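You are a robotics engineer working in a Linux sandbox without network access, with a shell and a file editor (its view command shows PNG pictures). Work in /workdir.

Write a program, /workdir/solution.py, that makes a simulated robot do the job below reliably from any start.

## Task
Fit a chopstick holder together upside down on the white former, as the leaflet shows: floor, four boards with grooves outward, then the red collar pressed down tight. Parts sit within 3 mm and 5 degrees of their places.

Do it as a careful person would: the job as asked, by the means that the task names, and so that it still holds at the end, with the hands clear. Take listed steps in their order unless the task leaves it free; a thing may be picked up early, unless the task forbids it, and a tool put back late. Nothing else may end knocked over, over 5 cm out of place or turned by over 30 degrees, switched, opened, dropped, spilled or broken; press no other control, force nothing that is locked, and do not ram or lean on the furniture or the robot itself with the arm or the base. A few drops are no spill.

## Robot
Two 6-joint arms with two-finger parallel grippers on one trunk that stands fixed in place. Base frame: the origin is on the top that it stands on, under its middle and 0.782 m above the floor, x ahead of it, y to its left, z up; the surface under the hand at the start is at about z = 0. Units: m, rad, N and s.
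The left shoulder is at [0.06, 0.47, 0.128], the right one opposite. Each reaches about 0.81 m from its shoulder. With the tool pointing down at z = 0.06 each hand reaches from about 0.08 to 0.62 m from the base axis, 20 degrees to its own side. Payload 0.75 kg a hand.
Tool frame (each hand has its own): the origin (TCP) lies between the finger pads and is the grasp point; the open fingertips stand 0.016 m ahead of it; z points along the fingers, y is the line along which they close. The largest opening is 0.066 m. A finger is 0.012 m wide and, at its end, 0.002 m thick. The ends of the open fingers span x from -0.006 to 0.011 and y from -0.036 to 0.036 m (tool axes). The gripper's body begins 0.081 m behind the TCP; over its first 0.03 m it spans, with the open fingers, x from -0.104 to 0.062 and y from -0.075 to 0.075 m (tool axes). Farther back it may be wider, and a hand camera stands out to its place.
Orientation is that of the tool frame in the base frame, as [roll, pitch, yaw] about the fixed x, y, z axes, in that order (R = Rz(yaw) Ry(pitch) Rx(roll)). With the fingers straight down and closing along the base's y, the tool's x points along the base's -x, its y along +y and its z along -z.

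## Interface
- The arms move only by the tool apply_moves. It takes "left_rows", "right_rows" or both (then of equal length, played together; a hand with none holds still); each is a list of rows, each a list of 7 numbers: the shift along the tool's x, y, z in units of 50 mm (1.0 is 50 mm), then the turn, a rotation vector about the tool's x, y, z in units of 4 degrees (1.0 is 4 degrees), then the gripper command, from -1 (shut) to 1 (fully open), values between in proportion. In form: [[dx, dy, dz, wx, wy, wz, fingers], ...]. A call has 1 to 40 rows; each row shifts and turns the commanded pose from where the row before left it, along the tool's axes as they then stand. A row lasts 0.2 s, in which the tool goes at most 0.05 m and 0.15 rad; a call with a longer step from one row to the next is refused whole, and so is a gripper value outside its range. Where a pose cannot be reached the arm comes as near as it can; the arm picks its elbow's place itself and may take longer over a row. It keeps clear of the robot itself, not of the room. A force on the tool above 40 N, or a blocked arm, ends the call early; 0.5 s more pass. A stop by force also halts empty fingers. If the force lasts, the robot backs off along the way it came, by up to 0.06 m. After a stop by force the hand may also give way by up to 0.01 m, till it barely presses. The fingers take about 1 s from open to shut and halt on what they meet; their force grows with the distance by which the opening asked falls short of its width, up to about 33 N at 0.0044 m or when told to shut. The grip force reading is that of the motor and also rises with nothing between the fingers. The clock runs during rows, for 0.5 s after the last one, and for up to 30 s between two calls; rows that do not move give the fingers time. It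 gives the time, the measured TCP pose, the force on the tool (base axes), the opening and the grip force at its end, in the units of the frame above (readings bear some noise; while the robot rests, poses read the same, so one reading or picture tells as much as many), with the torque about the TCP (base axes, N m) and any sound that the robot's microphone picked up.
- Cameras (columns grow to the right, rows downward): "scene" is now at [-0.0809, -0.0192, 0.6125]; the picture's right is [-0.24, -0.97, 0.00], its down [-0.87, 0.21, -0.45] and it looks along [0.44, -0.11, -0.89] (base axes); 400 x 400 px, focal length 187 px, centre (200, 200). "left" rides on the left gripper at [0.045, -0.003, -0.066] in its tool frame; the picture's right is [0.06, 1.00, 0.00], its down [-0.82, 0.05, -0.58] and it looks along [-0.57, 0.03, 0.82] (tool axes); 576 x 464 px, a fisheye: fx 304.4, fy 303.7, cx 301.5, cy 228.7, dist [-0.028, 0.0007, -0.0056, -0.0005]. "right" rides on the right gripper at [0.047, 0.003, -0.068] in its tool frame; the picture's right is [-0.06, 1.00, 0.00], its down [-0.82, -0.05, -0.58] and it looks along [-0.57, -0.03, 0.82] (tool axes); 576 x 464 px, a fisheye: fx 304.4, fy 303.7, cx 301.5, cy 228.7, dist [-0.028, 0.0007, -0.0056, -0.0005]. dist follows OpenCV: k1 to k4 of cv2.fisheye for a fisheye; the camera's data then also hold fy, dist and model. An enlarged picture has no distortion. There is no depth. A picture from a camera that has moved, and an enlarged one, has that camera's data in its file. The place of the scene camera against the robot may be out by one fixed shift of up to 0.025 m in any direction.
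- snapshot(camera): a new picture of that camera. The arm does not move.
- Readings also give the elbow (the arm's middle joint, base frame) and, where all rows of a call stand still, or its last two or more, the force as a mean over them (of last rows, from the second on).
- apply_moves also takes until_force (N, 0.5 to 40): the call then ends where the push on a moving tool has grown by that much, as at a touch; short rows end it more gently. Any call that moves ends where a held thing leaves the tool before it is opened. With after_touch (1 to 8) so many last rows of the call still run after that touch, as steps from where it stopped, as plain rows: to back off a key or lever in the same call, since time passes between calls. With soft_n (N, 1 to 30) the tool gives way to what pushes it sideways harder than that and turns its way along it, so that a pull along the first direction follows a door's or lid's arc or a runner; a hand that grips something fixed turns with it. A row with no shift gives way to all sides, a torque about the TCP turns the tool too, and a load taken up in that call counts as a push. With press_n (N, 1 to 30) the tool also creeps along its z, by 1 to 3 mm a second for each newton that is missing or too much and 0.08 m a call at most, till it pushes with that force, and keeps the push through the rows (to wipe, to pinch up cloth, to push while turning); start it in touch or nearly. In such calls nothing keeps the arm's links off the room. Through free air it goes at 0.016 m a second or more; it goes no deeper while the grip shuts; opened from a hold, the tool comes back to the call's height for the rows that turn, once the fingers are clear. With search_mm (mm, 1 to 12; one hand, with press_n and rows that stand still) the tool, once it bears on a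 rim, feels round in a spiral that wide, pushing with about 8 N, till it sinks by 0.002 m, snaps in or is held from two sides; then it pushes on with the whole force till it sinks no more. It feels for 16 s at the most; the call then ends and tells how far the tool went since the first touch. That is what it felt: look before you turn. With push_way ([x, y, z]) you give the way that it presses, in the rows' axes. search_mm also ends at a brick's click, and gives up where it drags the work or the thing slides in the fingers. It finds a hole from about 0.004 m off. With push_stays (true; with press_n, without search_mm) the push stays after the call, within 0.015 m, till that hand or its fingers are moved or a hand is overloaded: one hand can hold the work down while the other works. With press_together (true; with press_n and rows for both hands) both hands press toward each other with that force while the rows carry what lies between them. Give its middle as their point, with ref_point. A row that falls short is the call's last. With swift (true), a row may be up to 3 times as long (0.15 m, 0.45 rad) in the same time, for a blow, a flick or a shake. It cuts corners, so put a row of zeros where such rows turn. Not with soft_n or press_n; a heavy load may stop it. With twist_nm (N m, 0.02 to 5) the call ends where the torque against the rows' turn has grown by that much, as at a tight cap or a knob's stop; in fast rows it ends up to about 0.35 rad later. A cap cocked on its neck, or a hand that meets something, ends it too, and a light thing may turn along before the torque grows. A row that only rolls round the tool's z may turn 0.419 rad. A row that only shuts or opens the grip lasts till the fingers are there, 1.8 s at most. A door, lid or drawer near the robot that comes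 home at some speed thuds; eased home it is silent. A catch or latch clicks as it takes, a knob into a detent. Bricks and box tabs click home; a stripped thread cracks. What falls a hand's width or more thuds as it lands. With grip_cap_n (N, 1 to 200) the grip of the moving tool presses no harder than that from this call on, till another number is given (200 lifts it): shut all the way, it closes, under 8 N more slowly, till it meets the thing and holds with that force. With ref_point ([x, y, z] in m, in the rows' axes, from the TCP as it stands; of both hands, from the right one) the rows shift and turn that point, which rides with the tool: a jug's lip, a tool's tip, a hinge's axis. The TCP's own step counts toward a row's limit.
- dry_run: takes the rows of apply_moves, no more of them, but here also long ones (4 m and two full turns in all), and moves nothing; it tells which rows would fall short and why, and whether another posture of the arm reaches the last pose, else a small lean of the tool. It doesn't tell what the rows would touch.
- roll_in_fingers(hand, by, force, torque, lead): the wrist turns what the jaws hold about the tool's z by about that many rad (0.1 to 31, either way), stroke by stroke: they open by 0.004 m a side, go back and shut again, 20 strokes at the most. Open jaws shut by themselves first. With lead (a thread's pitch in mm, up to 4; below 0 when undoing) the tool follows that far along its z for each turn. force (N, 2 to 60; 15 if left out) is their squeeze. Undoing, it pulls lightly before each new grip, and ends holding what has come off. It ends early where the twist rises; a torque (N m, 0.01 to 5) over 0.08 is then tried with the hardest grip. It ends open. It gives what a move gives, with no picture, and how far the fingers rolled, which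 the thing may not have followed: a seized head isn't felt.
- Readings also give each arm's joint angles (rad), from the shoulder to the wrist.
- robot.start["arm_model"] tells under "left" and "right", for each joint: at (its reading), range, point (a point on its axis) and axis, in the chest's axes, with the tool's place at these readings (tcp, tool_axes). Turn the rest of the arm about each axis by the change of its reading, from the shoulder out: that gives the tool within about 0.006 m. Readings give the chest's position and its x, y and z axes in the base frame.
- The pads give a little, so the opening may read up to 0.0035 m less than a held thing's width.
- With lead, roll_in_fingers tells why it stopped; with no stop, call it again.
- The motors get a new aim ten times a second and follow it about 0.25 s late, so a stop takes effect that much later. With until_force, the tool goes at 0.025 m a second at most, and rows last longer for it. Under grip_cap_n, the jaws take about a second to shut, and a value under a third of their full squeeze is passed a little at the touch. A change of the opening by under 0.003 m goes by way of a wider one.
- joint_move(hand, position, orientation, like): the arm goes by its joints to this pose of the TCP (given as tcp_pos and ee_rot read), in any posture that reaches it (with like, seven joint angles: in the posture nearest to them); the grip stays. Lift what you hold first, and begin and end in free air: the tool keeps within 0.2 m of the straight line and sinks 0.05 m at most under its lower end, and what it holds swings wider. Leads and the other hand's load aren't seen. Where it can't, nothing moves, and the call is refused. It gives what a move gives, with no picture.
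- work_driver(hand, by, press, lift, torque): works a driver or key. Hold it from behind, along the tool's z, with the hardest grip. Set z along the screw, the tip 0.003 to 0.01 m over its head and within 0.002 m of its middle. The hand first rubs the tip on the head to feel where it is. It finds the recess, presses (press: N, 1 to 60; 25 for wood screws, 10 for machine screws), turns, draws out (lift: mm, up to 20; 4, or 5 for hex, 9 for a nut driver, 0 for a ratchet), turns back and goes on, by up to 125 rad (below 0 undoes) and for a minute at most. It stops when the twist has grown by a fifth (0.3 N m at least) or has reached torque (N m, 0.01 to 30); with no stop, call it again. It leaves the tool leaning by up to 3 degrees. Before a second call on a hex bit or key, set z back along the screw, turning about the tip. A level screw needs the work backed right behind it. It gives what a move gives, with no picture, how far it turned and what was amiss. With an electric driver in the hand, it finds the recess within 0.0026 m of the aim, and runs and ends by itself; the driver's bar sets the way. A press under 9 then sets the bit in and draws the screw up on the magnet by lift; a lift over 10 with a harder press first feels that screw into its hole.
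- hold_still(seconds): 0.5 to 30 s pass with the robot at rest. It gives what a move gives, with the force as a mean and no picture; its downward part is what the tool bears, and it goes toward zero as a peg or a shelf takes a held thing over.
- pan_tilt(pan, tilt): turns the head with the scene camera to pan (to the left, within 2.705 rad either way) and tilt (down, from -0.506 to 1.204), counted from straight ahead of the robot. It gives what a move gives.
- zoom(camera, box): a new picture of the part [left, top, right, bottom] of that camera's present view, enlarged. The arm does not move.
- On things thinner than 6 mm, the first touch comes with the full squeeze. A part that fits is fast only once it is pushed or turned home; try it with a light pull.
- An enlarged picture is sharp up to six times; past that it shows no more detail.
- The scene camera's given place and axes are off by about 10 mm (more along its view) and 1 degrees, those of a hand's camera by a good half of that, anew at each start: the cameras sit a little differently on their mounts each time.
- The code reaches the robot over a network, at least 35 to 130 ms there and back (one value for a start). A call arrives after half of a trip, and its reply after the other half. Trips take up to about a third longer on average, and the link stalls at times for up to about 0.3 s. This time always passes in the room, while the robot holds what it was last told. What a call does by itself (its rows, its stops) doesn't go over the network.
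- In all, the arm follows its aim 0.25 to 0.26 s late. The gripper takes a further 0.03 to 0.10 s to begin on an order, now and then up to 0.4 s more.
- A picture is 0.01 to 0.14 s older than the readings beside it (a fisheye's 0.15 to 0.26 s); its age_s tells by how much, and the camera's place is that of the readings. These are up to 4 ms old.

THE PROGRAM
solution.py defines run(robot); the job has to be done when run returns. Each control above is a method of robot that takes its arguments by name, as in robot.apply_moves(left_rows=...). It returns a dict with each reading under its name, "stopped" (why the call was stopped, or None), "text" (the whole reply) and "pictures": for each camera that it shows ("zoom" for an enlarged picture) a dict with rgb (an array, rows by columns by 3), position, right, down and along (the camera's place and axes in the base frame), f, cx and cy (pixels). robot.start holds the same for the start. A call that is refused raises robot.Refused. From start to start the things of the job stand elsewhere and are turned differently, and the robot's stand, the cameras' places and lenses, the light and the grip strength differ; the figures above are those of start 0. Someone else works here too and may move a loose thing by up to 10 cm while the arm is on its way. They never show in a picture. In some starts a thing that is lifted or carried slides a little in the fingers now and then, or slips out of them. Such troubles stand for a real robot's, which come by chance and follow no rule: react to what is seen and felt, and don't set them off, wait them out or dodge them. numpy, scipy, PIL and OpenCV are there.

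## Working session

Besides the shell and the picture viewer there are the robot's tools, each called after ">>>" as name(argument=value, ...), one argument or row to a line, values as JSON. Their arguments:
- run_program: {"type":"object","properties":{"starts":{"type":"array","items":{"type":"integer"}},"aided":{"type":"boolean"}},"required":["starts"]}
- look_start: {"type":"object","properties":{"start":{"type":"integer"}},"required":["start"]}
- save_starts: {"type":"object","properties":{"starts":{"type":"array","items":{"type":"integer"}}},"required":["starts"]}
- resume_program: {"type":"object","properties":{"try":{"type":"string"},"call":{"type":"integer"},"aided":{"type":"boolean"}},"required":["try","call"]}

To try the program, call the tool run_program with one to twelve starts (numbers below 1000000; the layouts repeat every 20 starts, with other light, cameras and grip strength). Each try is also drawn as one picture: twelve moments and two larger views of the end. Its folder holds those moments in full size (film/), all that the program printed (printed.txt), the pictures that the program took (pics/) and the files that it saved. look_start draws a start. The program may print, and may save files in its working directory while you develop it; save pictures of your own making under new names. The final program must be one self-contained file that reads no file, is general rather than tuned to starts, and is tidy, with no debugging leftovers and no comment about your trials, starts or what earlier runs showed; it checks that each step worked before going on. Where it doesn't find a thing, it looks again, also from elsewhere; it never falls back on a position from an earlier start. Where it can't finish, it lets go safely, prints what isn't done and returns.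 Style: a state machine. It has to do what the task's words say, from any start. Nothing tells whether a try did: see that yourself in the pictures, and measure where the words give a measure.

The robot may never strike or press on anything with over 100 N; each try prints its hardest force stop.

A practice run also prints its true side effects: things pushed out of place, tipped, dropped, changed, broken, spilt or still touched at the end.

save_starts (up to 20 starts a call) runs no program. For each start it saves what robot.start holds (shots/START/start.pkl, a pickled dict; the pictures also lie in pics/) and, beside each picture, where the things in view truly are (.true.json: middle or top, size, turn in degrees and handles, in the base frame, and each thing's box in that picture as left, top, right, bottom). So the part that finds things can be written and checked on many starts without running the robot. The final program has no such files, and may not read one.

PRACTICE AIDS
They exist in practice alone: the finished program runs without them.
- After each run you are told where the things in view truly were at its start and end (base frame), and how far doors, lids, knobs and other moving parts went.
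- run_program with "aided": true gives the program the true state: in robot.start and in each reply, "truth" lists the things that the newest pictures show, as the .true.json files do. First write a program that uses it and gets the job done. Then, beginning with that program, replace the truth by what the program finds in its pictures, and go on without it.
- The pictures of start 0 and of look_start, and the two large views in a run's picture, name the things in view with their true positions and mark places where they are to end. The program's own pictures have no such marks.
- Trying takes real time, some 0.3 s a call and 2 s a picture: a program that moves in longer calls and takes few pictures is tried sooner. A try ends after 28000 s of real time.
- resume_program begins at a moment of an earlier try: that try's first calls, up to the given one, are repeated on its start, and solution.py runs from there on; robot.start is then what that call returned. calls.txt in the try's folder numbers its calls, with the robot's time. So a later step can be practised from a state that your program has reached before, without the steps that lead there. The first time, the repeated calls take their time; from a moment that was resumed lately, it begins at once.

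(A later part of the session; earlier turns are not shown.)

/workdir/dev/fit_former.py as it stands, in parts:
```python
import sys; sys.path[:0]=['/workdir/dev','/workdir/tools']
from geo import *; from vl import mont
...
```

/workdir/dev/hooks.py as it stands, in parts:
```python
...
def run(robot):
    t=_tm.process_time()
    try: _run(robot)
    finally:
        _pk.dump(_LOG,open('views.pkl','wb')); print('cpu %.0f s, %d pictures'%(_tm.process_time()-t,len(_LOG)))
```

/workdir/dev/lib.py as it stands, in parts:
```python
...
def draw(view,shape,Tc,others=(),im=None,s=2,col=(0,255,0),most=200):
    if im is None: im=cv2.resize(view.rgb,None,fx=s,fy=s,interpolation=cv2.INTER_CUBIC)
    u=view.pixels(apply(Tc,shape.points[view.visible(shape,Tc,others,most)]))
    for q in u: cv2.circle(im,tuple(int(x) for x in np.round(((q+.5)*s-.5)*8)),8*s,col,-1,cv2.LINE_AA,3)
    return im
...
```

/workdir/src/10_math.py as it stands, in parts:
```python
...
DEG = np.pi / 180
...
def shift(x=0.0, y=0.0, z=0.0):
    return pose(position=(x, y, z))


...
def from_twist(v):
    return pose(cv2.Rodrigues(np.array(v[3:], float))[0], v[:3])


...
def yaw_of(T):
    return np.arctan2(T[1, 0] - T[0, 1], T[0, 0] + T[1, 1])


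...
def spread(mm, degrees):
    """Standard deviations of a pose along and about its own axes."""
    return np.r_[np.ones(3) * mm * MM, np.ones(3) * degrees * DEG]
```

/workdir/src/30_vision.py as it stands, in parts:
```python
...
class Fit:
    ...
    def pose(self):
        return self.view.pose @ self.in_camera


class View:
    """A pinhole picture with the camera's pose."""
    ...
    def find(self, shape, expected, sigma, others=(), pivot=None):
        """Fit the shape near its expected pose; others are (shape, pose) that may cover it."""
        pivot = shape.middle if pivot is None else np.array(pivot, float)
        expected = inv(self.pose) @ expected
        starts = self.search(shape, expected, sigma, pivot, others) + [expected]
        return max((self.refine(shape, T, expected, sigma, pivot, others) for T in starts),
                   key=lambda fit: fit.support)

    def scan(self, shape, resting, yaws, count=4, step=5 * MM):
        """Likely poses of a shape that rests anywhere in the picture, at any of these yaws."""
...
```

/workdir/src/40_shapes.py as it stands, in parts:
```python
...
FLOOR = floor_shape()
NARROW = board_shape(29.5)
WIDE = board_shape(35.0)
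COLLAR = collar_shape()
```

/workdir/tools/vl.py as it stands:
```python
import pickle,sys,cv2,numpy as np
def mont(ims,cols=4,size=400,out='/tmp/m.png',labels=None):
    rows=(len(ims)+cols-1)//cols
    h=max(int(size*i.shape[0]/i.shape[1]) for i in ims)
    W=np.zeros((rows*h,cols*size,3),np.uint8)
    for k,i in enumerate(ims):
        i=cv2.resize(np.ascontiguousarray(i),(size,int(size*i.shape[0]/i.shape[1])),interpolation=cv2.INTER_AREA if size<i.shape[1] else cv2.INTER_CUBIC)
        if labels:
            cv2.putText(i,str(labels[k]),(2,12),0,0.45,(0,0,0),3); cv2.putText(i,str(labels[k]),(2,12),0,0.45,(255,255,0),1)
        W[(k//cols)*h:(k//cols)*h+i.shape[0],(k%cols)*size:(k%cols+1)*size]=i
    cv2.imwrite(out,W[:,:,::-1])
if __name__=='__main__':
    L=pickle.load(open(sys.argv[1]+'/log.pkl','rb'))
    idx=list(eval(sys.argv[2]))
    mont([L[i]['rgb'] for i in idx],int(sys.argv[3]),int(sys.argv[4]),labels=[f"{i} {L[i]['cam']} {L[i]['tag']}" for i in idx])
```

```bash
cd /workdir && for s in 7 12 19; do echo == $s; grep -v fingers runs/008_start$s/out.txt; done; cat dev/lib.py dev/reach.py
```

```text
== 7
    . pic 1 scene FORMER sup 0.95 d [-11.4 0.4 15.8 | -0.3 -0.2 -3.7]
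    . pic 1 scene FORMER sup 0.44 d [-4.5 4.0 -5.5 | -0.2 0.7 6.7]
    . pic 1 scene FORMER sup 0.47 d [-1.1 -2.5 0.9 | -0.3 0.1 10.0]
    . pic 1 scene FORMER sup 0.94 d [-37.9 -0.8 14.6 | -0.3 -0.2 6.3]
    . pic 3 scene FORMER sup 0.92 d [-1.0 0.1 1.7 | 0.0 -0.0 0.1]
    ~ settle right 3.1 -> 1.0 in 8 call 16
    . pic 4 right FORMER sup 0.96 d [-2.5 3.2 0.5 | 2.9 1.3 1.8]
    . pic 4 right FORMER sup 0.52 d [-9.5 -0.9 -1.8 | -0.2 5.0 -2.6]
    . pic 4 right FORMER sup 0.57 d [-0.7 2.3 -9.9 | -2.2 3.8 1.5]
    ~ settle right 3.1 -> 0.5 in 4 call 23
    . pic 5 right FORMER sup 0.96 d [0.8 -1.3 0.8 | 0.4 -0.5 -0.3]
    ~ settle right 3.0 -> 2.0 in 8 call 34
    . pic 6 right FORMER sup 0.82 d [2.0 0.4 0.5 | -0.0 -0.9 0.0]
    ~ settle right 5.2 -> 2.2 in 8 call 45
    . pic 7 right FORMER sup 0.95 d [0.4 -0.3 0.0 | -0.5 0.2 0.2]
    ~ settle right 3.8 -> 0.3 in 8 call 56
    . pic 8 right FORMER sup 0.94 d [-0.1 0.2 -0.7 | 0.0 -0.3 0.0]
    ~ settle right 1.4 -> 1.9 in 8 call 67
    . pic 9 right FORMER sup 0.88 d [0.6 0.3 1.5 | 0.2 -0.0 -0.3]
    ~ settle right 2.8 -> 0.7 in 8 call 78
    . pic 10 right FORMER sup 0.96 d [0.2 0.3 0.9 | 0.3 0.1 0.0]
    ~ settle right 3.1 -> 0.6 in 6 call 87
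    . pic 11 right FORMER sup 0.94 d [0.1 0.3 -0.2 | 0.2 -0.4 -0.0]
    ~ settle right 3.5 -> 1.4 in 8 call 98
    . pic 12 right FORMER sup 0.90 d [0.4 -0.3 0.1 | 0.0 -0.2 0.1]
    ~ settle left 2.1 -> 0.5 in 6 call 108
    . pic 13 left FORMER sup 0.92 d [-1.0 10.9 12.1 | -1.9 -2.4 0.8]
    . pic 13 left FORMER sup 0.56 d [3.1 0.2 5.6 | 1.0 -0.2 1.3]
    . pic 13 left FORMER sup 0.57 d [-4.9 0.8 -17.9 | -1.1 -0.8 -0.0]
    ~ settle left 1.6 -> 0.5 in 1 call 112
    . pic 14 left FORMER sup 0.87 d [6.1 -5.1 10.8 | -1.3 -0.7 0.4]
    ~ settle left 2.8 -> 1.6 in 8 call 123
    . pic 15 left FORMER sup 0.89 d [-4.7 -1.7 -2.3 | -0.1 0.1 -0.5]
    ~ settle left 2.1 -> 0.5 in 5 call 131
    . pic 16 left FORMER sup 0.91 d [-1.0 -0.9 1.2 | -0.2 -0.2 0.1]
    ~ settle left 1.9 -> 0.4 in 6 call 141
    . pic 17 left FORMER sup 0.94 d [-0.4 -1.6 0.7 | -0.4 -0.3 0.2]
    ~ settle left 1.0 -> 0.5 in 1 call 146
    . pic 18 left FORMER sup 0.93 d [0.4 0.1 1.3 | -0.1 -0.2 0.1]
    ~ settle left 1.1 -> 0.6 in 1 call 150
    . pic 19 left FORMER sup 0.91 d [0.3 -0.2 0.0 | -0.2 -0.2 -0.1]
[317.6 -50.3 0.1 | -0.1 -0.3 0.2]
[ -9.75  -4.77   0.55  31.11  47.02 -49.75   0.     0.79  -1.03  19.     5.75   1.22   3.63   1.94   4.73   5.21   1.77   4.16  21.22   9.88  -5.02 -49.41  38.02 -38.6    0.    -0.38  -0.33  -1.01
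  -0.37  -0.09  -4.66   6.76   4.39   4.43  -0.64  -3.74   2.98  16.8   10.62  -0.9    6.75  19.11 -12.58  -7.69   0.08  -2.11  -4.74 -19.2 ]
cpu 6 s, 20 pictures
== 12
    . pic 1 scene FORMER sup 0.97 d [-5.5 2.0 11.3 | -0.4 -0.3 4.6]
    . pic 1 scene FORMER sup 0.50 d [0.8 1.7 0.5 | 0.0 -0.3 1.2]
    . pic 1 scene FORMER sup 0.47 d [-1.6 0.6 -1.0 | 0.1 -0.2 7.6]
    . pic 1 scene FORMER sup 0.54 d [1.0 1.5 -0.6 | 0.2 -0.0 -4.2]
    . pic 3 scene FORMER sup 0.96 d [-0.5 0.2 1.0 | 0.0 -0.0 0.0]
    ~ settle right 3.1 -> 0.4 in 2 call 10
    . pic 4 right FORMER sup 0.96 d [0.8 -3.8 2.0 | -1.8 -1.0 -3.5]
    . pic 4 right FORMER sup 0.48 d [-8.0 7.3 -1.3 | -5.8 1.0 2.1]
    . pic 4 right FORMER sup 0.49 d [0.9 -5.3 -2.5 | -7.1 1.8 -1.3]
    ~ settle right 1.0 -> 0.5 in 6 call 19
    . pic 5 right FORMER sup 0.95 d [1.4 1.0 1.0 | 0.3 -0.1 -0.1]
    ~ settle right 1.0 -> 0.5 in 1 call 23
    . pic 6 right FORMER sup 0.88 d [0.1 0.7 0.1 | -0.1 -0.2 -0.1]
    ~ settle right 1.0 -> 0.1 in 3 call 29
    . pic 7 right FORMER sup 0.96 d [0.0 -0.1 0.1 | -0.1 -0.0 0.0]
    ~ settle right 1.0 -> 0.5 in 2 call 34
    . pic 8 right FORMER sup 0.96 d [-0.3 0.1 -0.2 | -0.1 -0.0 0.0]
    ~ settle right 1.8 -> 0.6 in 1 call 38
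    . pic 9 right FORMER sup 0.90 d [-0.3 -0.9 1.2 | -0.1 0.1 -0.1]
    ~ settle right 2.2 -> 1.7 in 8 call 49
    . pic 10 right FORMER sup 0.90 d [-0.4 0.2 -1.0 | 0.3 -0.1 0.2]
    ~ settle right 1.2 -> 0.6 in 1 call 53
    . pic 11 right FORMER sup 0.92 d [0.2 0.3 0.2 | 0.0 -0.2 -0.2]
    ~ settle right 1.7 -> 0.6 in 4 call 60
    . pic 12 right FORMER sup 0.93 d [0.0 0.1 0.6 | 0.0 0.1 -0.0]
    ~ settle left 1.1 -> 0.2 in 5 call 69
    . pic 13 left FORMER sup 0.93 d [2.2 -2.4 -3.3 | 1.0 -1.7 -1.6]
    . pic 13 left FORMER sup 0.67 d [-1.7 1.6 -7.3 | -0.2 0.5 -1.5]
    . pic 13 left FORMER sup 0.68 d [-4.7 -0.1 -2.7 | -0.4 0.8 -0.1]
    ~ settle left 1.7 -> 0.1 in 2 call 74
    . pic 14 left FORMER sup 0.94 d [-12.0 0.7 -5.0 | 1.0 0.9 -1.0]
    ~ settle left 2.2 -> 0.5 in 3 call 80
    . pic 15 left FORMER sup 0.93 d [1.5 -0.4 -1.9 | 0.1 0.1 -0.2]
skip 0.22 110 -50 0
    ~ settle left 3.1 -> 0.5 in 6 call 89
    . pic 16 left FORMER sup 0.95 d [1.7 0.9 -1.2 | -0.1 -0.1 0.0]
    ~ settle left 1.1 -> 1.0 in 8 call 101
    . pic 17 left FORMER sup 0.97 d [0.3 -0.5 -0.1 | -0.3 -0.1 0.2]
    ~ settle left 1.9 -> 0.9 in 8 call 112
    . pic 18 left FORMER sup 0.94 d [-0.0 0.1 -0.2 | -0.1 -0.0 -0.1]
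[278.7 -100.2 -0.2 | -0.1 -0.1 -0.1]
[ 19.85  -4.01   1.78 -49.58 -10.45  18.97   0.     0.15   0.16   1.06   4.58   0.05  -5.08  -1.    -9.34   1.65   1.99  -0.58 -13.33  -6.33  11.59  29.01 -23.86  24.74   0.     0.23  -0.11   1.82
  -0.97   1.98  -1.12  -0.63   1.53   2.39  -5.81   2.87   1.18   0.13  13.4   -5.77  -6.31  -2.17   4.68   1.83  -0.24  -1.04  -0.9    6.29]
cpu 5 s, 19 pictures
== 19
    . pic 1 scene FORMER sup 0.93 d [-8.8 4.1 12.7 | 0.7 -1.1 -6.2]
    . pic 1 scene FORMER sup 0.56 d [6.5 -0.9 4.6 | -0.3 -0.4 -7.4]
    . pic 1 scene FORMER sup 0.94 d [15.6 0.1 14.1 | 0.8 -1.1 -6.2]
    . pic 1 scene FORMER sup 0.61 d [7.8 -0.3 7.4 | -0.1 0.0 1.7]
    . pic 3 scene FORMER sup 0.95 d [0.0 0.3 0.3 | 0.1 -0.1 0.1]
    ~ settle right 2.0 -> 0.6 in 8 call 16
    . pic 4 right FORMER sup 0.90 d [1.5 -3.4 -0.3 | -1.3 -0.7 -0.1]
    . pic 4 right FORMER sup 0.51 d [-7.9 -4.9 1.9 | -4.4 2.3 -5.6]
    . pic 4 right FORMER sup 0.52 d [12.5 7.9 -4.1 | -2.4 -0.6 3.0]
    ~ settle right 1.2 -> 0.4 in 4 call 23
    . pic 5 right FORMER sup 0.91 d [2.5 1.9 2.5 | 0.9 0.2 -0.2]
    ~ settle right 0.7 -> 0.6 in 5 call 31
    . pic 6 right FORMER sup 0.81 d [2.7 0.6 1.7 | -0.3 -0.5 -0.0]
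    ~ settle right 2.6 -> 0.5 in 4 call 38
    . pic 7 right FORMER sup 0.94 d [-0.4 -0.9 0.4 | -0.7 0.0 0.1]
    ~ settle right 1.7 -> 0.6 in 1 call 42
    . pic 8 right FORMER sup 0.93 d [0.6 -2.0 -2.5 | -0.4 -0.2 0.2]
skip 0.13 45 55 0
    ~ settle right 2.2 -> 0.5 in 5 call 50
    . pic 9 right FORMER sup 0.92 d [0.5 0.3 1.8 | 0.7 -0.2 -0.1]
    ~ settle right 0.8 -> 0.3 in 2 call 55
    . pic 10 right FORMER sup 0.90 d [-0.3 0.6 0.8 | 0.3 -0.5 0.2]
    ~ settle right 2.2 -> 0.4 in 2 call 60
    . pic 11 right FORMER sup 0.92 d [0.4 0.1 0.5 | 0.0 -0.0 -0.0]
    ~ settle left 2.6 -> 0.3 in 3 call 67
    . pic 12 left FORMER sup 0.91 d [-4.1 -9.3 -4.4 | -1.0 5.8 -1.5]
    . pic 12 left FORMER sup 0.67 d [2.5 1.4 -6.1 | 1.4 -0.3 0.9]
    . pic 12 left FORMER sup 0.70 d [-3.7 3.1 -6.2 | 1.7 0.8 0.7]
    ~ settle left 1.9 -> 0.2 in 5 call 75
    . pic 13 left FORMER sup 0.96 d [3.7 -3.2 5.6 | -1.0 -0.3 0.2]
    ~ settle left 1.9 -> 1.7 in 8 call 86
    . pic 14 left FORMER sup 0.91 d [-1.4 0.4 -0.6 | 0.2 0.2 -0.0]
skip 0.22 110 -50 0
    ~ settle left 1.6 -> 0.6 in 4 call 93
    . pic 15 left FORMER sup 0.94 d [-0.9 -3.6 3.0 | -0.4 -0.1 -0.4]
    ~ settle left 1.4 -> 0.4 in 1 call 98
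    . pic 16 left FORMER sup 0.96 d [0.1 0.2 0.7 | -0.2 0.1 -0.1]
    ~ settle left 1.7 -> 0.3 in 2 call 103
    . pic 17 left FORMER sup 0.94 d [0.6 -0.1 -0.2 | -0.1 -0.2 0.1]
[329.6 -201.2 0.3 | -0.2 -0.3 -0.4]
[-33.06  16.72 -10.6   86.43 -26.59  29.23   0.    -0.25  -0.29   7.11   0.11   0.91   0.79  -0.27   1.82  -3.63  -4.05  -6.07  -6.15   1.3   -5.21   9.42  -6.7  -20.35   0.     0.3    0.04   2.22
  -2.12  -0.72  -1.28   0.49  -7.88  18.9   -0.29   0.84   2.96  10.07   5.48  -7.82   7.24 -25.15 -11.41  -9.21   0.28  -3.92  -4.5   13.97]
cpu 6 s, 18 pictures
import sys,glob,pickle,time,json
sys.path[:0]=['/workdir/tools']
from vl import mont
for _f in sorted(glob.glob('/workdir/src/[0-9]*.py')): exec(compile(open(_f).read(),_f,'exec'))
np.set_printoptions(suppress=True,linewidth=200,precision=2)
def sh(T):
    v=to_twist(T); return ' '.join('%7.2f'%a for a in np.r_[v[:3]*1e3,np.degrees(v[3:])])
def camT(p):
    R=np.c_[p['right'],p['down'],p['along']]; u,_,v=np.linalg.svd(R); return pose(u@v,p['position'])
def toolT(st,h): return pose(Rotation.from_euler('xyz',st[h+'_ee_rot']).as_matrix(),st[h+'_tcp_pos'])
def draw(view,shape,Tc,others=(),im=None,s=2,col=(0,255,0),most=200):
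    if im is None: im=cv2.resize(view.rgb,None,fx=s,fy=s,interpolation=cv2.INTER_CUBIC)
    u=view.pixels(apply(Tc,shape.points[view.visible(shape,Tc,others,most)]))
    for q in u: cv2.circle(im,tuple(int(x) for x in np.round(((q+.5)*s-.5)*8)),8*s,col,-1,cv2.LINE_AA,3)
    return im
def fit_geometry(build,g,views,Ts,fixed=(),reaches=(8,6,5,4,3,3,2),extra=None):
    """build(**g mm) -> (edges, lines, pieces)"""
    names=[k for k in g if k not in fixed]; g=dict(g)
    for r in reaches:
        S=Shape(*build(**g)); E=np.array(list(build(**g)[0])+list(build(**g)[1]),float)
        s=norm(S.points-E[S.owner,0],axis=1)/norm(E[S.owner,1]-E[S.owner,0],axis=1)
        dP=[]
        for k in names:
            b=build(**{**g,k:g[k]+1e-3}); d=(np.array(list(b[0])+list(b[1]),float)-E)/1e-3
            dP.append(d[S.owner,0]*(1-s[:,None])+d[S.owner,1]*s[:,None])
        dP=np.array(dP); A=[];y=[];w=[]
        for i,(v,T) in enumerate(zip(views,Ts)):
            idx=v.visible(S,T,(),500); u,n,_=v.normals(T,S.points[idx],S.ways[idx]); o,c=v.edge_offsets(u,n,S.dark[idx],r)
            J=v.jacobian(T,S.points[idx],n); a=np.zeros((len(idx),len(names)+6*len(views)))
            a[:,:len(names)]=np.einsum('kij,ij->ik',dP[:,idx],J[:,:3]); a[:,len(names)+6*i:len(names)+6*i+6]=J*[1e-3,1e-3,1e-3,.02,.02,.02]
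            A.append(a);y.append(o);w.append(np.clip(c/.025-.4,0,1))
        A=np.vstack(A);y=np.concatenate(y);w=np.concatenate(w); x=np.zeros(A.shape[1])
        for _ in range(10):
            W=w/(1+((y-A@x)/(r/3))**2); x=np.linalg.solve(A.T@(A*W[:,None])+np.eye(len(x))*.3,A.T@(W*y))
        for k,d in zip(names,x): g[k]+=d
        Ts=[T@from_twist(x[len(names)+6*i:len(names)+6*i+6]*[1e-3,1e-3,1e-3,.02,.02,.02]) for i,T in enumerate(Ts)]
    print({k:round(float(v),2) for k,v in g.items()},'med',np.median(abs(y-A@x)[w>.5]).round(2))
    return g,Ts
from lib import *
d=pickle.load(open('/workdir/shots/0/start.pkl','rb'))
K={h:Linkage(d['arm_model'][h],np.array(d['chest position'])) for h in HANDS}
print(vars(K['left']),vars(K['right']))
def layouts():
    out=[]
    for s in range(20):
        th={}
        for c in ['scene','left','right']:
            for t in json.load(open(f'/workdir/shots/{s}/pics/000_{c}.true.json'))['things']: th[(t['name'],tuple(t['centre']))]=t
        out.append(list(th.values()))
    return out
# tool in board frame
def grip(z,tilt,cam,depth=0): return shift(z=z)@turn('y',tilt*DEG)@turn('z',0 if cam<0 else np.pi)@DOWN@shift(-FINGERTIP[0],0,-FINGERTIP[2]+depth)
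if __name__=='__main__':
    GL=grip(.075,62,-1,.006); GR=grip(.103,-12,1); Q=[]
    for th in layouts():
        for t in th:
            if 'side board' in t['name'] and t['centre'][1]>0:
                B=shift(*t['centre'][:2],.009)@turn('z',(t['yaw']-90)*DEG)
                for dz in (0,.07): Q.append(K['left'].joints(shift(z=dz)@B@GL))
    Q=np.degrees(Q); print(Q.min(0),Q.max(0))
    for az in (120,135,150,165):
        B=shift(.21,0,.05)@turn('z',az*DEG); print(az,np.degrees(K['left'].joints(B@GL)),np.degrees(K['right'].joints(shift(z=.035)@B@GR)),apply(B@GL,(0,0,-.2)))
```

```bash
cd /workdir && head -30 runs/008_start7/calls.txt | cut -c1-200; cat tools/vl.py; cat >> dev/lib.py <<'EOF'
from PIL import Image
def load(run):
    if not run.startswith('/'): run='/workdir/runs/'+run
    log=pickle.load(open(run+'/views.pkl','rb')); fs=sorted(glob.glob(run+'/pics/*_zoom.png'),key=lambda f:int(f.split('/')[-1].split('_')[0]))
    for e,f in zip(log,fs): e['file']=f
    return log
def view_of(e):
    rgb=np.array(Image.open(e['file']).convert('RGB')) if 'png' not in e else cv2.imdecode(e['png'],1)
    return View(dict(rgb=rgb,f=e['f'],cx=e['cx'],cy=e['cy']),e['pose'],e['cam'],e['joints'])
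EOF
cat > /tmp/t1.py <<'EOF'
import sys; sys.path.insert(0,'/workdir/dev')
from lib import *
ims=[]
for s in (0,7,12,19):
    log=load(f'008_start{s}'); last=log[-1]
    cam=last['mounts']['scene']@from_twist(last['x'][36:42])
    th={}
    for c in ['scene','left','right']:
        for t in json.load(open(f'/workdir/shots/{s}/pics/000_{c}.true.json'))['things']: th[(t['name'],tuple(t['centre']))]=t
    print('==',s)
    for t in th.values():
        if any(w in t['name'] for w in('board','floor','collar','former')): print('  ',t['name'],t['centre'],t['yaw'])
    for i in range(3):
        v=view_of(log[i]); v.pose=cam; im=None
        for name,shape,z,yaws in (('floor',FLOOR,.025,np.arange(-45,45,15)),('narrow',NARROW,.009,np.arange(0,360,15)),('wide',WIDE,.009,np.arange(0,360,15)),('collar',COLLAR,.009,np.arange(0,180,8))):
            t0=time.time()
            c=v.scan(shape,shift(z=z),yaws*DEG,4); t1=time.time()
            fits=[v.find(shape,T,spread([5,5,2],[1,1,7])) for T in c]
            print(i,name,'%.1f %.1f'%(t1-t0,time.time()-t1),'; '.join('%.2f %s %.0f'%(f.support,(f.pose[:3,3]*1e3).round(),np.degrees(yaw_of(f.pose))) for f in fits if f.support>.55))
            for f in fits:
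                if f.support>.7: im=draw(v,shape,f.in_camera,im=im,most=100)
        ims.append(im if im is not None else v.rgb)
mont(ims[:6],3,600)
EOF
python3 /tmp/t1.py
```

```text
1 1.8 s apply_moves
2 3.3 s apply_moves
3 3.4 s zoom
4 3.4 s zoom
5 3.5 s zoom
6 4.2 s zoom
7 8.7 s apply_moves
8 9.5 s apply_moves
9 10.4 s apply_moves
10 11.1 s apply_moves
11 11.9 s apply_moves
12 12.6 s apply_moves
13 13.4 s apply_moves
14 14.2 s apply_moves
15 14.9 s apply_moves
16 15.7 s apply_moves
17 15.8 s zoom
18 20.1 s apply_moves
19 20.9 s apply_moves
20 21.6 s apply_moves
21 22.4 s apply_moves
22 23.1 s apply_moves
23 23.9 s apply_moves
24 24.0 s zoom
25 27.8 s apply_moves
26 28.7 s apply_moves
27 29.5 s apply_moves
28 30.4 s apply_moves
29 31.1 s apply_moves
30 31.9 s apply_moves
import pickle,sys,cv2,numpy as np
def mont(ims,cols=4,size=400,out='/tmp/m.png',labels=None):
    rows=(len(ims)+cols-1)//cols
    h=max(int(size*i.shape[0]/i.shape[1]) for i in ims)
    W=np.zeros((rows*h,cols*size,3),np.uint8)
    for k,i in enumerate(ims):
        i=cv2.resize(np.ascontiguousarray(i),(size,int(size*i.shape[0]/i.shape[1])),interpolation=cv2.INTER_AREA if size<i.shape[1] else cv2.INTER_CUBIC)
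        if labels:
            cv2.putText(i,str(labels[k]),(2,12),0,0.45,(0,0,0),3); cv2.putText(i,str(labels[k]),(2,12),0,0.45,(255,255,0),1)
        W[(k//cols)*h:(k//cols)*h+i.shape[0],(k%cols)*size:(k%cols+1)*size]=i
    cv2.imwrite(out,W[:,:,::-1])
if __name__=='__main__':
    L=pickle.load(open(sys.argv[1]+'/log.pkl','rb'))
    idx=list(eval(sys.argv[2]))
    mont([L[i]['rgb'] for i in idx],int(sys.argv[3]),int(sys.argv[4]),labels=[f"{i} {L[i]['cam']} {L[i]['tag']}" for i in idx])
== 0
   narrow side board [0.251, 0.103, 0.068] -87.0
   narrow side board [0.369, -0.331, 0.068] -94.0
   wide side board [0.411, 0.112, 0.068] -87.0
   wide side board [0.331, 0.108, 0.068] -87.0
   floor piece [0.282, 0.01, 0.028] -87.0
   clamping collar [0.262, -0.324, 0.018] 4.0
   gluing former [0.325, -0.15, 0.06] -90.0
   parts board [0.329, 0.062, 0.014] -87.0
   parts board [0.283, -0.361, 0.014] -94.0
0 floor 0.2 0.1 0.83 [281.  14.  25.] 3; 0.72 [306. 123.  25.] 4
0 narrow 0.6 0.2 0.90 [250. 108.   9.] -176; 0.58 [276. -76.   9.] -91; 0.74 [331. 107.   9.] -176
0 wide 0.5 0.2 0.90 [330. 113.   9.] -176; 0.73 [250. 113.   9.] -177; 0.59 [273. -75.   9.] -91; 0.84 [411. 117.   9.] -177
0 collar 0.8 0.4 0.56 [314. 308.   9.] 113
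1 floor 0.2 0.1 0.83 [280.  14.  25.] 4; 0.66 [ 582. -207.   26.] -11; 0.88 [ 531. -377.   27.] 8
1 narrow 0.7 0.2 0.55 [ 550. -173.    9.] 76; 0.92 [ 371. -328.    9.] 177; 0.57 [ 558. -132.    9.] 70
1 wide 0.7 0.2 0.58 [ 558. -132.    9.] 72
1 collar 0.9 0.3 0.92 [ 263. -321.   10.] 4
2 floor 0.2 0.1 0.58 [ 563. -634.   25.] -5; 0.63 [ 570. -403.   25.] 8; 0.80 [ 519. -381.   25.] 8; 0.73 [ 363. -605.   24.] -9
2 narrow 0.8 0.2 0.91 [ 371. -327.    9.] 177; 0.55 [ 525. -552.    9.] 49
2 wide 0.9 0.2 0.69 [ 371. -329.    9.] 177
2 collar 1.0 0.2 0.93 [ 262. -321.   10.] 4
== 7
   narrow side board [0.239, 0.216, 0.068] -95.0
   narrow side board [0.381, -0.238, 0.068] -79.0
   wide side board [0.399, 0.201, 0.068] -95.0
   wide side board [0.319, 0.209, 0.068] -95.0
   floor piece [0.256, 0.119, 0.028] -95.0
   clamping collar [0.234, -0.321, 0.018] -141.0
   parts board [0.305, -0.289, 0.014] -79.0
0 floor 0.1 0.1 0.78 [246. 120.  25.] -5; 0.82 [513. -92.  25.] -2
0 narrow 0.7 0.2 0.93 [230. 218.   8.] 175; 0.81 [310. 205.   9.] 175; 0.77 [263.  16.  10.] 90
0 wide 0.7 0.2 0.96 [310. 211.   9.] 175; 0.92 [390. 203.   9.] 175; 0.57 [297. -15.   9.] -104
0 collar 0.9 0.2 0.58 [ 536. -114.    9.] 86; 0.57 [ 506. -117.   10.] 86; 0.76 [603. 360.   9.] 118
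1 floor 0.2 0.1 0.70 [ 511. -284.   25.] 8; 0.84 [ 553. -125.   24.] -5; 0.57 [ 403. -254.   25.] -20; 0.65 [ 335. -136.   25.] 0
1 narrow 0.8 0.1 0.55 [ 521. -143.    9.] 74
1 wide 0.7 0.2 
1 collar 0.8 0.2 0.84 [ 226. -322.    9.] 39
2 floor 0.2 0.1 0.84 [ 565. -298.   24.] 7; 0.60 [ 230. -543.   25.] 2; 0.76 [ 358. -508.   25.] -8; 0.59 [ 387. -513.   25.] -10
2 narrow 0.7 0.2 0.57 [ 514. -451.    9.] 54; 0.59 [ 489. -433.    9.] 53; 0.92 [ 375. -239.    8.] -168
2 wide 0.7 0.2 0.56 [ 489. -434.    9.] 54; 0.60 [ 502. -247.    9.] 92; 0.76 [ 375. -245.    9.] -169
2 collar 0.9 0.3 0.86 [ 225. -322.   11.] 39; 0.64 [ 604. -322.   10.] 8
== 12
   narrow side board [0.214, 0.17, 0.068] -90.0
   narrow side board [0.355, -0.295, 0.068] -89.0
   wide side board [0.374, 0.171, 0.068] -90.0
   wide side board [0.294, 0.171, 0.068] -90.0
   floor piece [0.24, 0.075, 0.028] -90.0
   clamping collar [0.122, -0.278, 0.016] -174.0
   gluing former [0.275, -0.1, 0.06] -90.0
   parts board [0.29, 0.126, 0.014] -90.0
0 floor 0.2 0.1 0.81 [242.  76.  25.] 0; 0.77 [526. 306.  25.] 30; 0.58 [407. 176.  25.] 23
0 narrow 0.6 0.2 0.63 [267. -71.   9.] 79; 0.62 [236. -33.   9.] -90; 0.92 [218. 172.   8.] -180
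0 wide 0.7 0.2 0.59 [236. -33.   9.] -90; 0.94 [298. 172.   8.] -180
0 collar 0.8 0.3 0.62 [545. 308.   9.] 119
1 floor 0.2 0.1 0.81 [242.  76.  25.] 0; 0.68 [ 532. -162.   25.] 2; 0.87 [ 528. -356.   26.] 9; 0.69 [ 470. -333.   25.] 7
1 narrow 0.5 0.1 0.62 [236. -33.   9.] -90
1 wide 0.5 0.1 
1 collar 0.7 0.2 0.80 [ 124. -277.   10.] 4
2 floor 0.1 0.1 0.56 [ 506. -585.   25.] -11; 0.68 [ 470. -333.   25.] 8; 0.71 [ 500. -185.   25.] -11
2 narrow 0.6 0.1 0.83 [ 358. -296.    9.] -179; 0.56 [ 465. -297.    9.] 98
2 wide 0.6 0.2 0.71 [ 358. -297.    9.] -179; 0.59 [ 457. -298.    9.] 99; 0.55 [ 439. -332.    8.] -167
2 collar 0.8 0.2 0.83 [ 124. -277.   10.] 4; 0.56 [ 474. -347.    9.] 177; 0.59 [ 337. -633.    8.] 83
== 19
   narrow side board [0.304, 0.053, 0.068] -93.0
   narrow side board [0.426, -0.359, 0.068] -87.0
   wide side board [0.464, 0.043, 0.068] -93.0
   wide side board [0.384, 0.048, 0.068] -93.0
   floor piece [0.324, -0.044, 0.028] -93.0
   clamping collar [0.264, -0.466, 0.018] -124.0
   gluing former [0.325, -0.2, 0.06] -90.0
   parts board [0.377, 0.003, 0.014] -93.0
   parts board [0.343, -0.398, 0.014] -87.0
0 floor 0.1 0.1 0.82 [328. -44.  25.] -4; 0.59 [424.  44.  26.] 11
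0 narrow 0.6 0.2 0.89 [310.  53.   9.] 176; 0.75 [390.  42.   9.] 176; 0.89 [308.  53.  11.] 176
0 wide 0.5 0.2 0.89 [391.  48.   9.] 176; 0.72 [310.  56.   9.] 176; 0.74 [468.  32.  11.] 175
0 collar 0.7 0.3 0.56 [401. 269.   9.] 103
1 floor 0.1 0.1 0.82 [328. -44.  25.] -4; 0.62 [ 547. -247.   25.] -13; 0.78 [421.  43.  25.] 10; 0.68 [ 503. -409.   25.] -30
1 narrow 0.5 0.1 0.81 [ 429. -362.    9.] -178; 0.83 [391.  42.   9.] 170; 0.73 [472.  36.   9.] 170
1 wide 0.5 0.1 0.84 [392.  47.   9.] 169; 0.61 [ 430. -360.    9.] -170
1 collar 0.7 0.2 0.64 [ 568. -270.   10.] 87
2 floor 0.1 0.1 0.68 [ 586. -285.   25.] -15; 0.58 [ 563. -461.   25.] 6; 0.66 [ 392. -668.   25.] -2; 0.69 [ 610. -492.   26.] 2
2 narrow 0.6 0.1 
2 wide 0.6 0.1 
2 collar 0.8 0.2 0.91 [ 265. -468.   11.] 56
```

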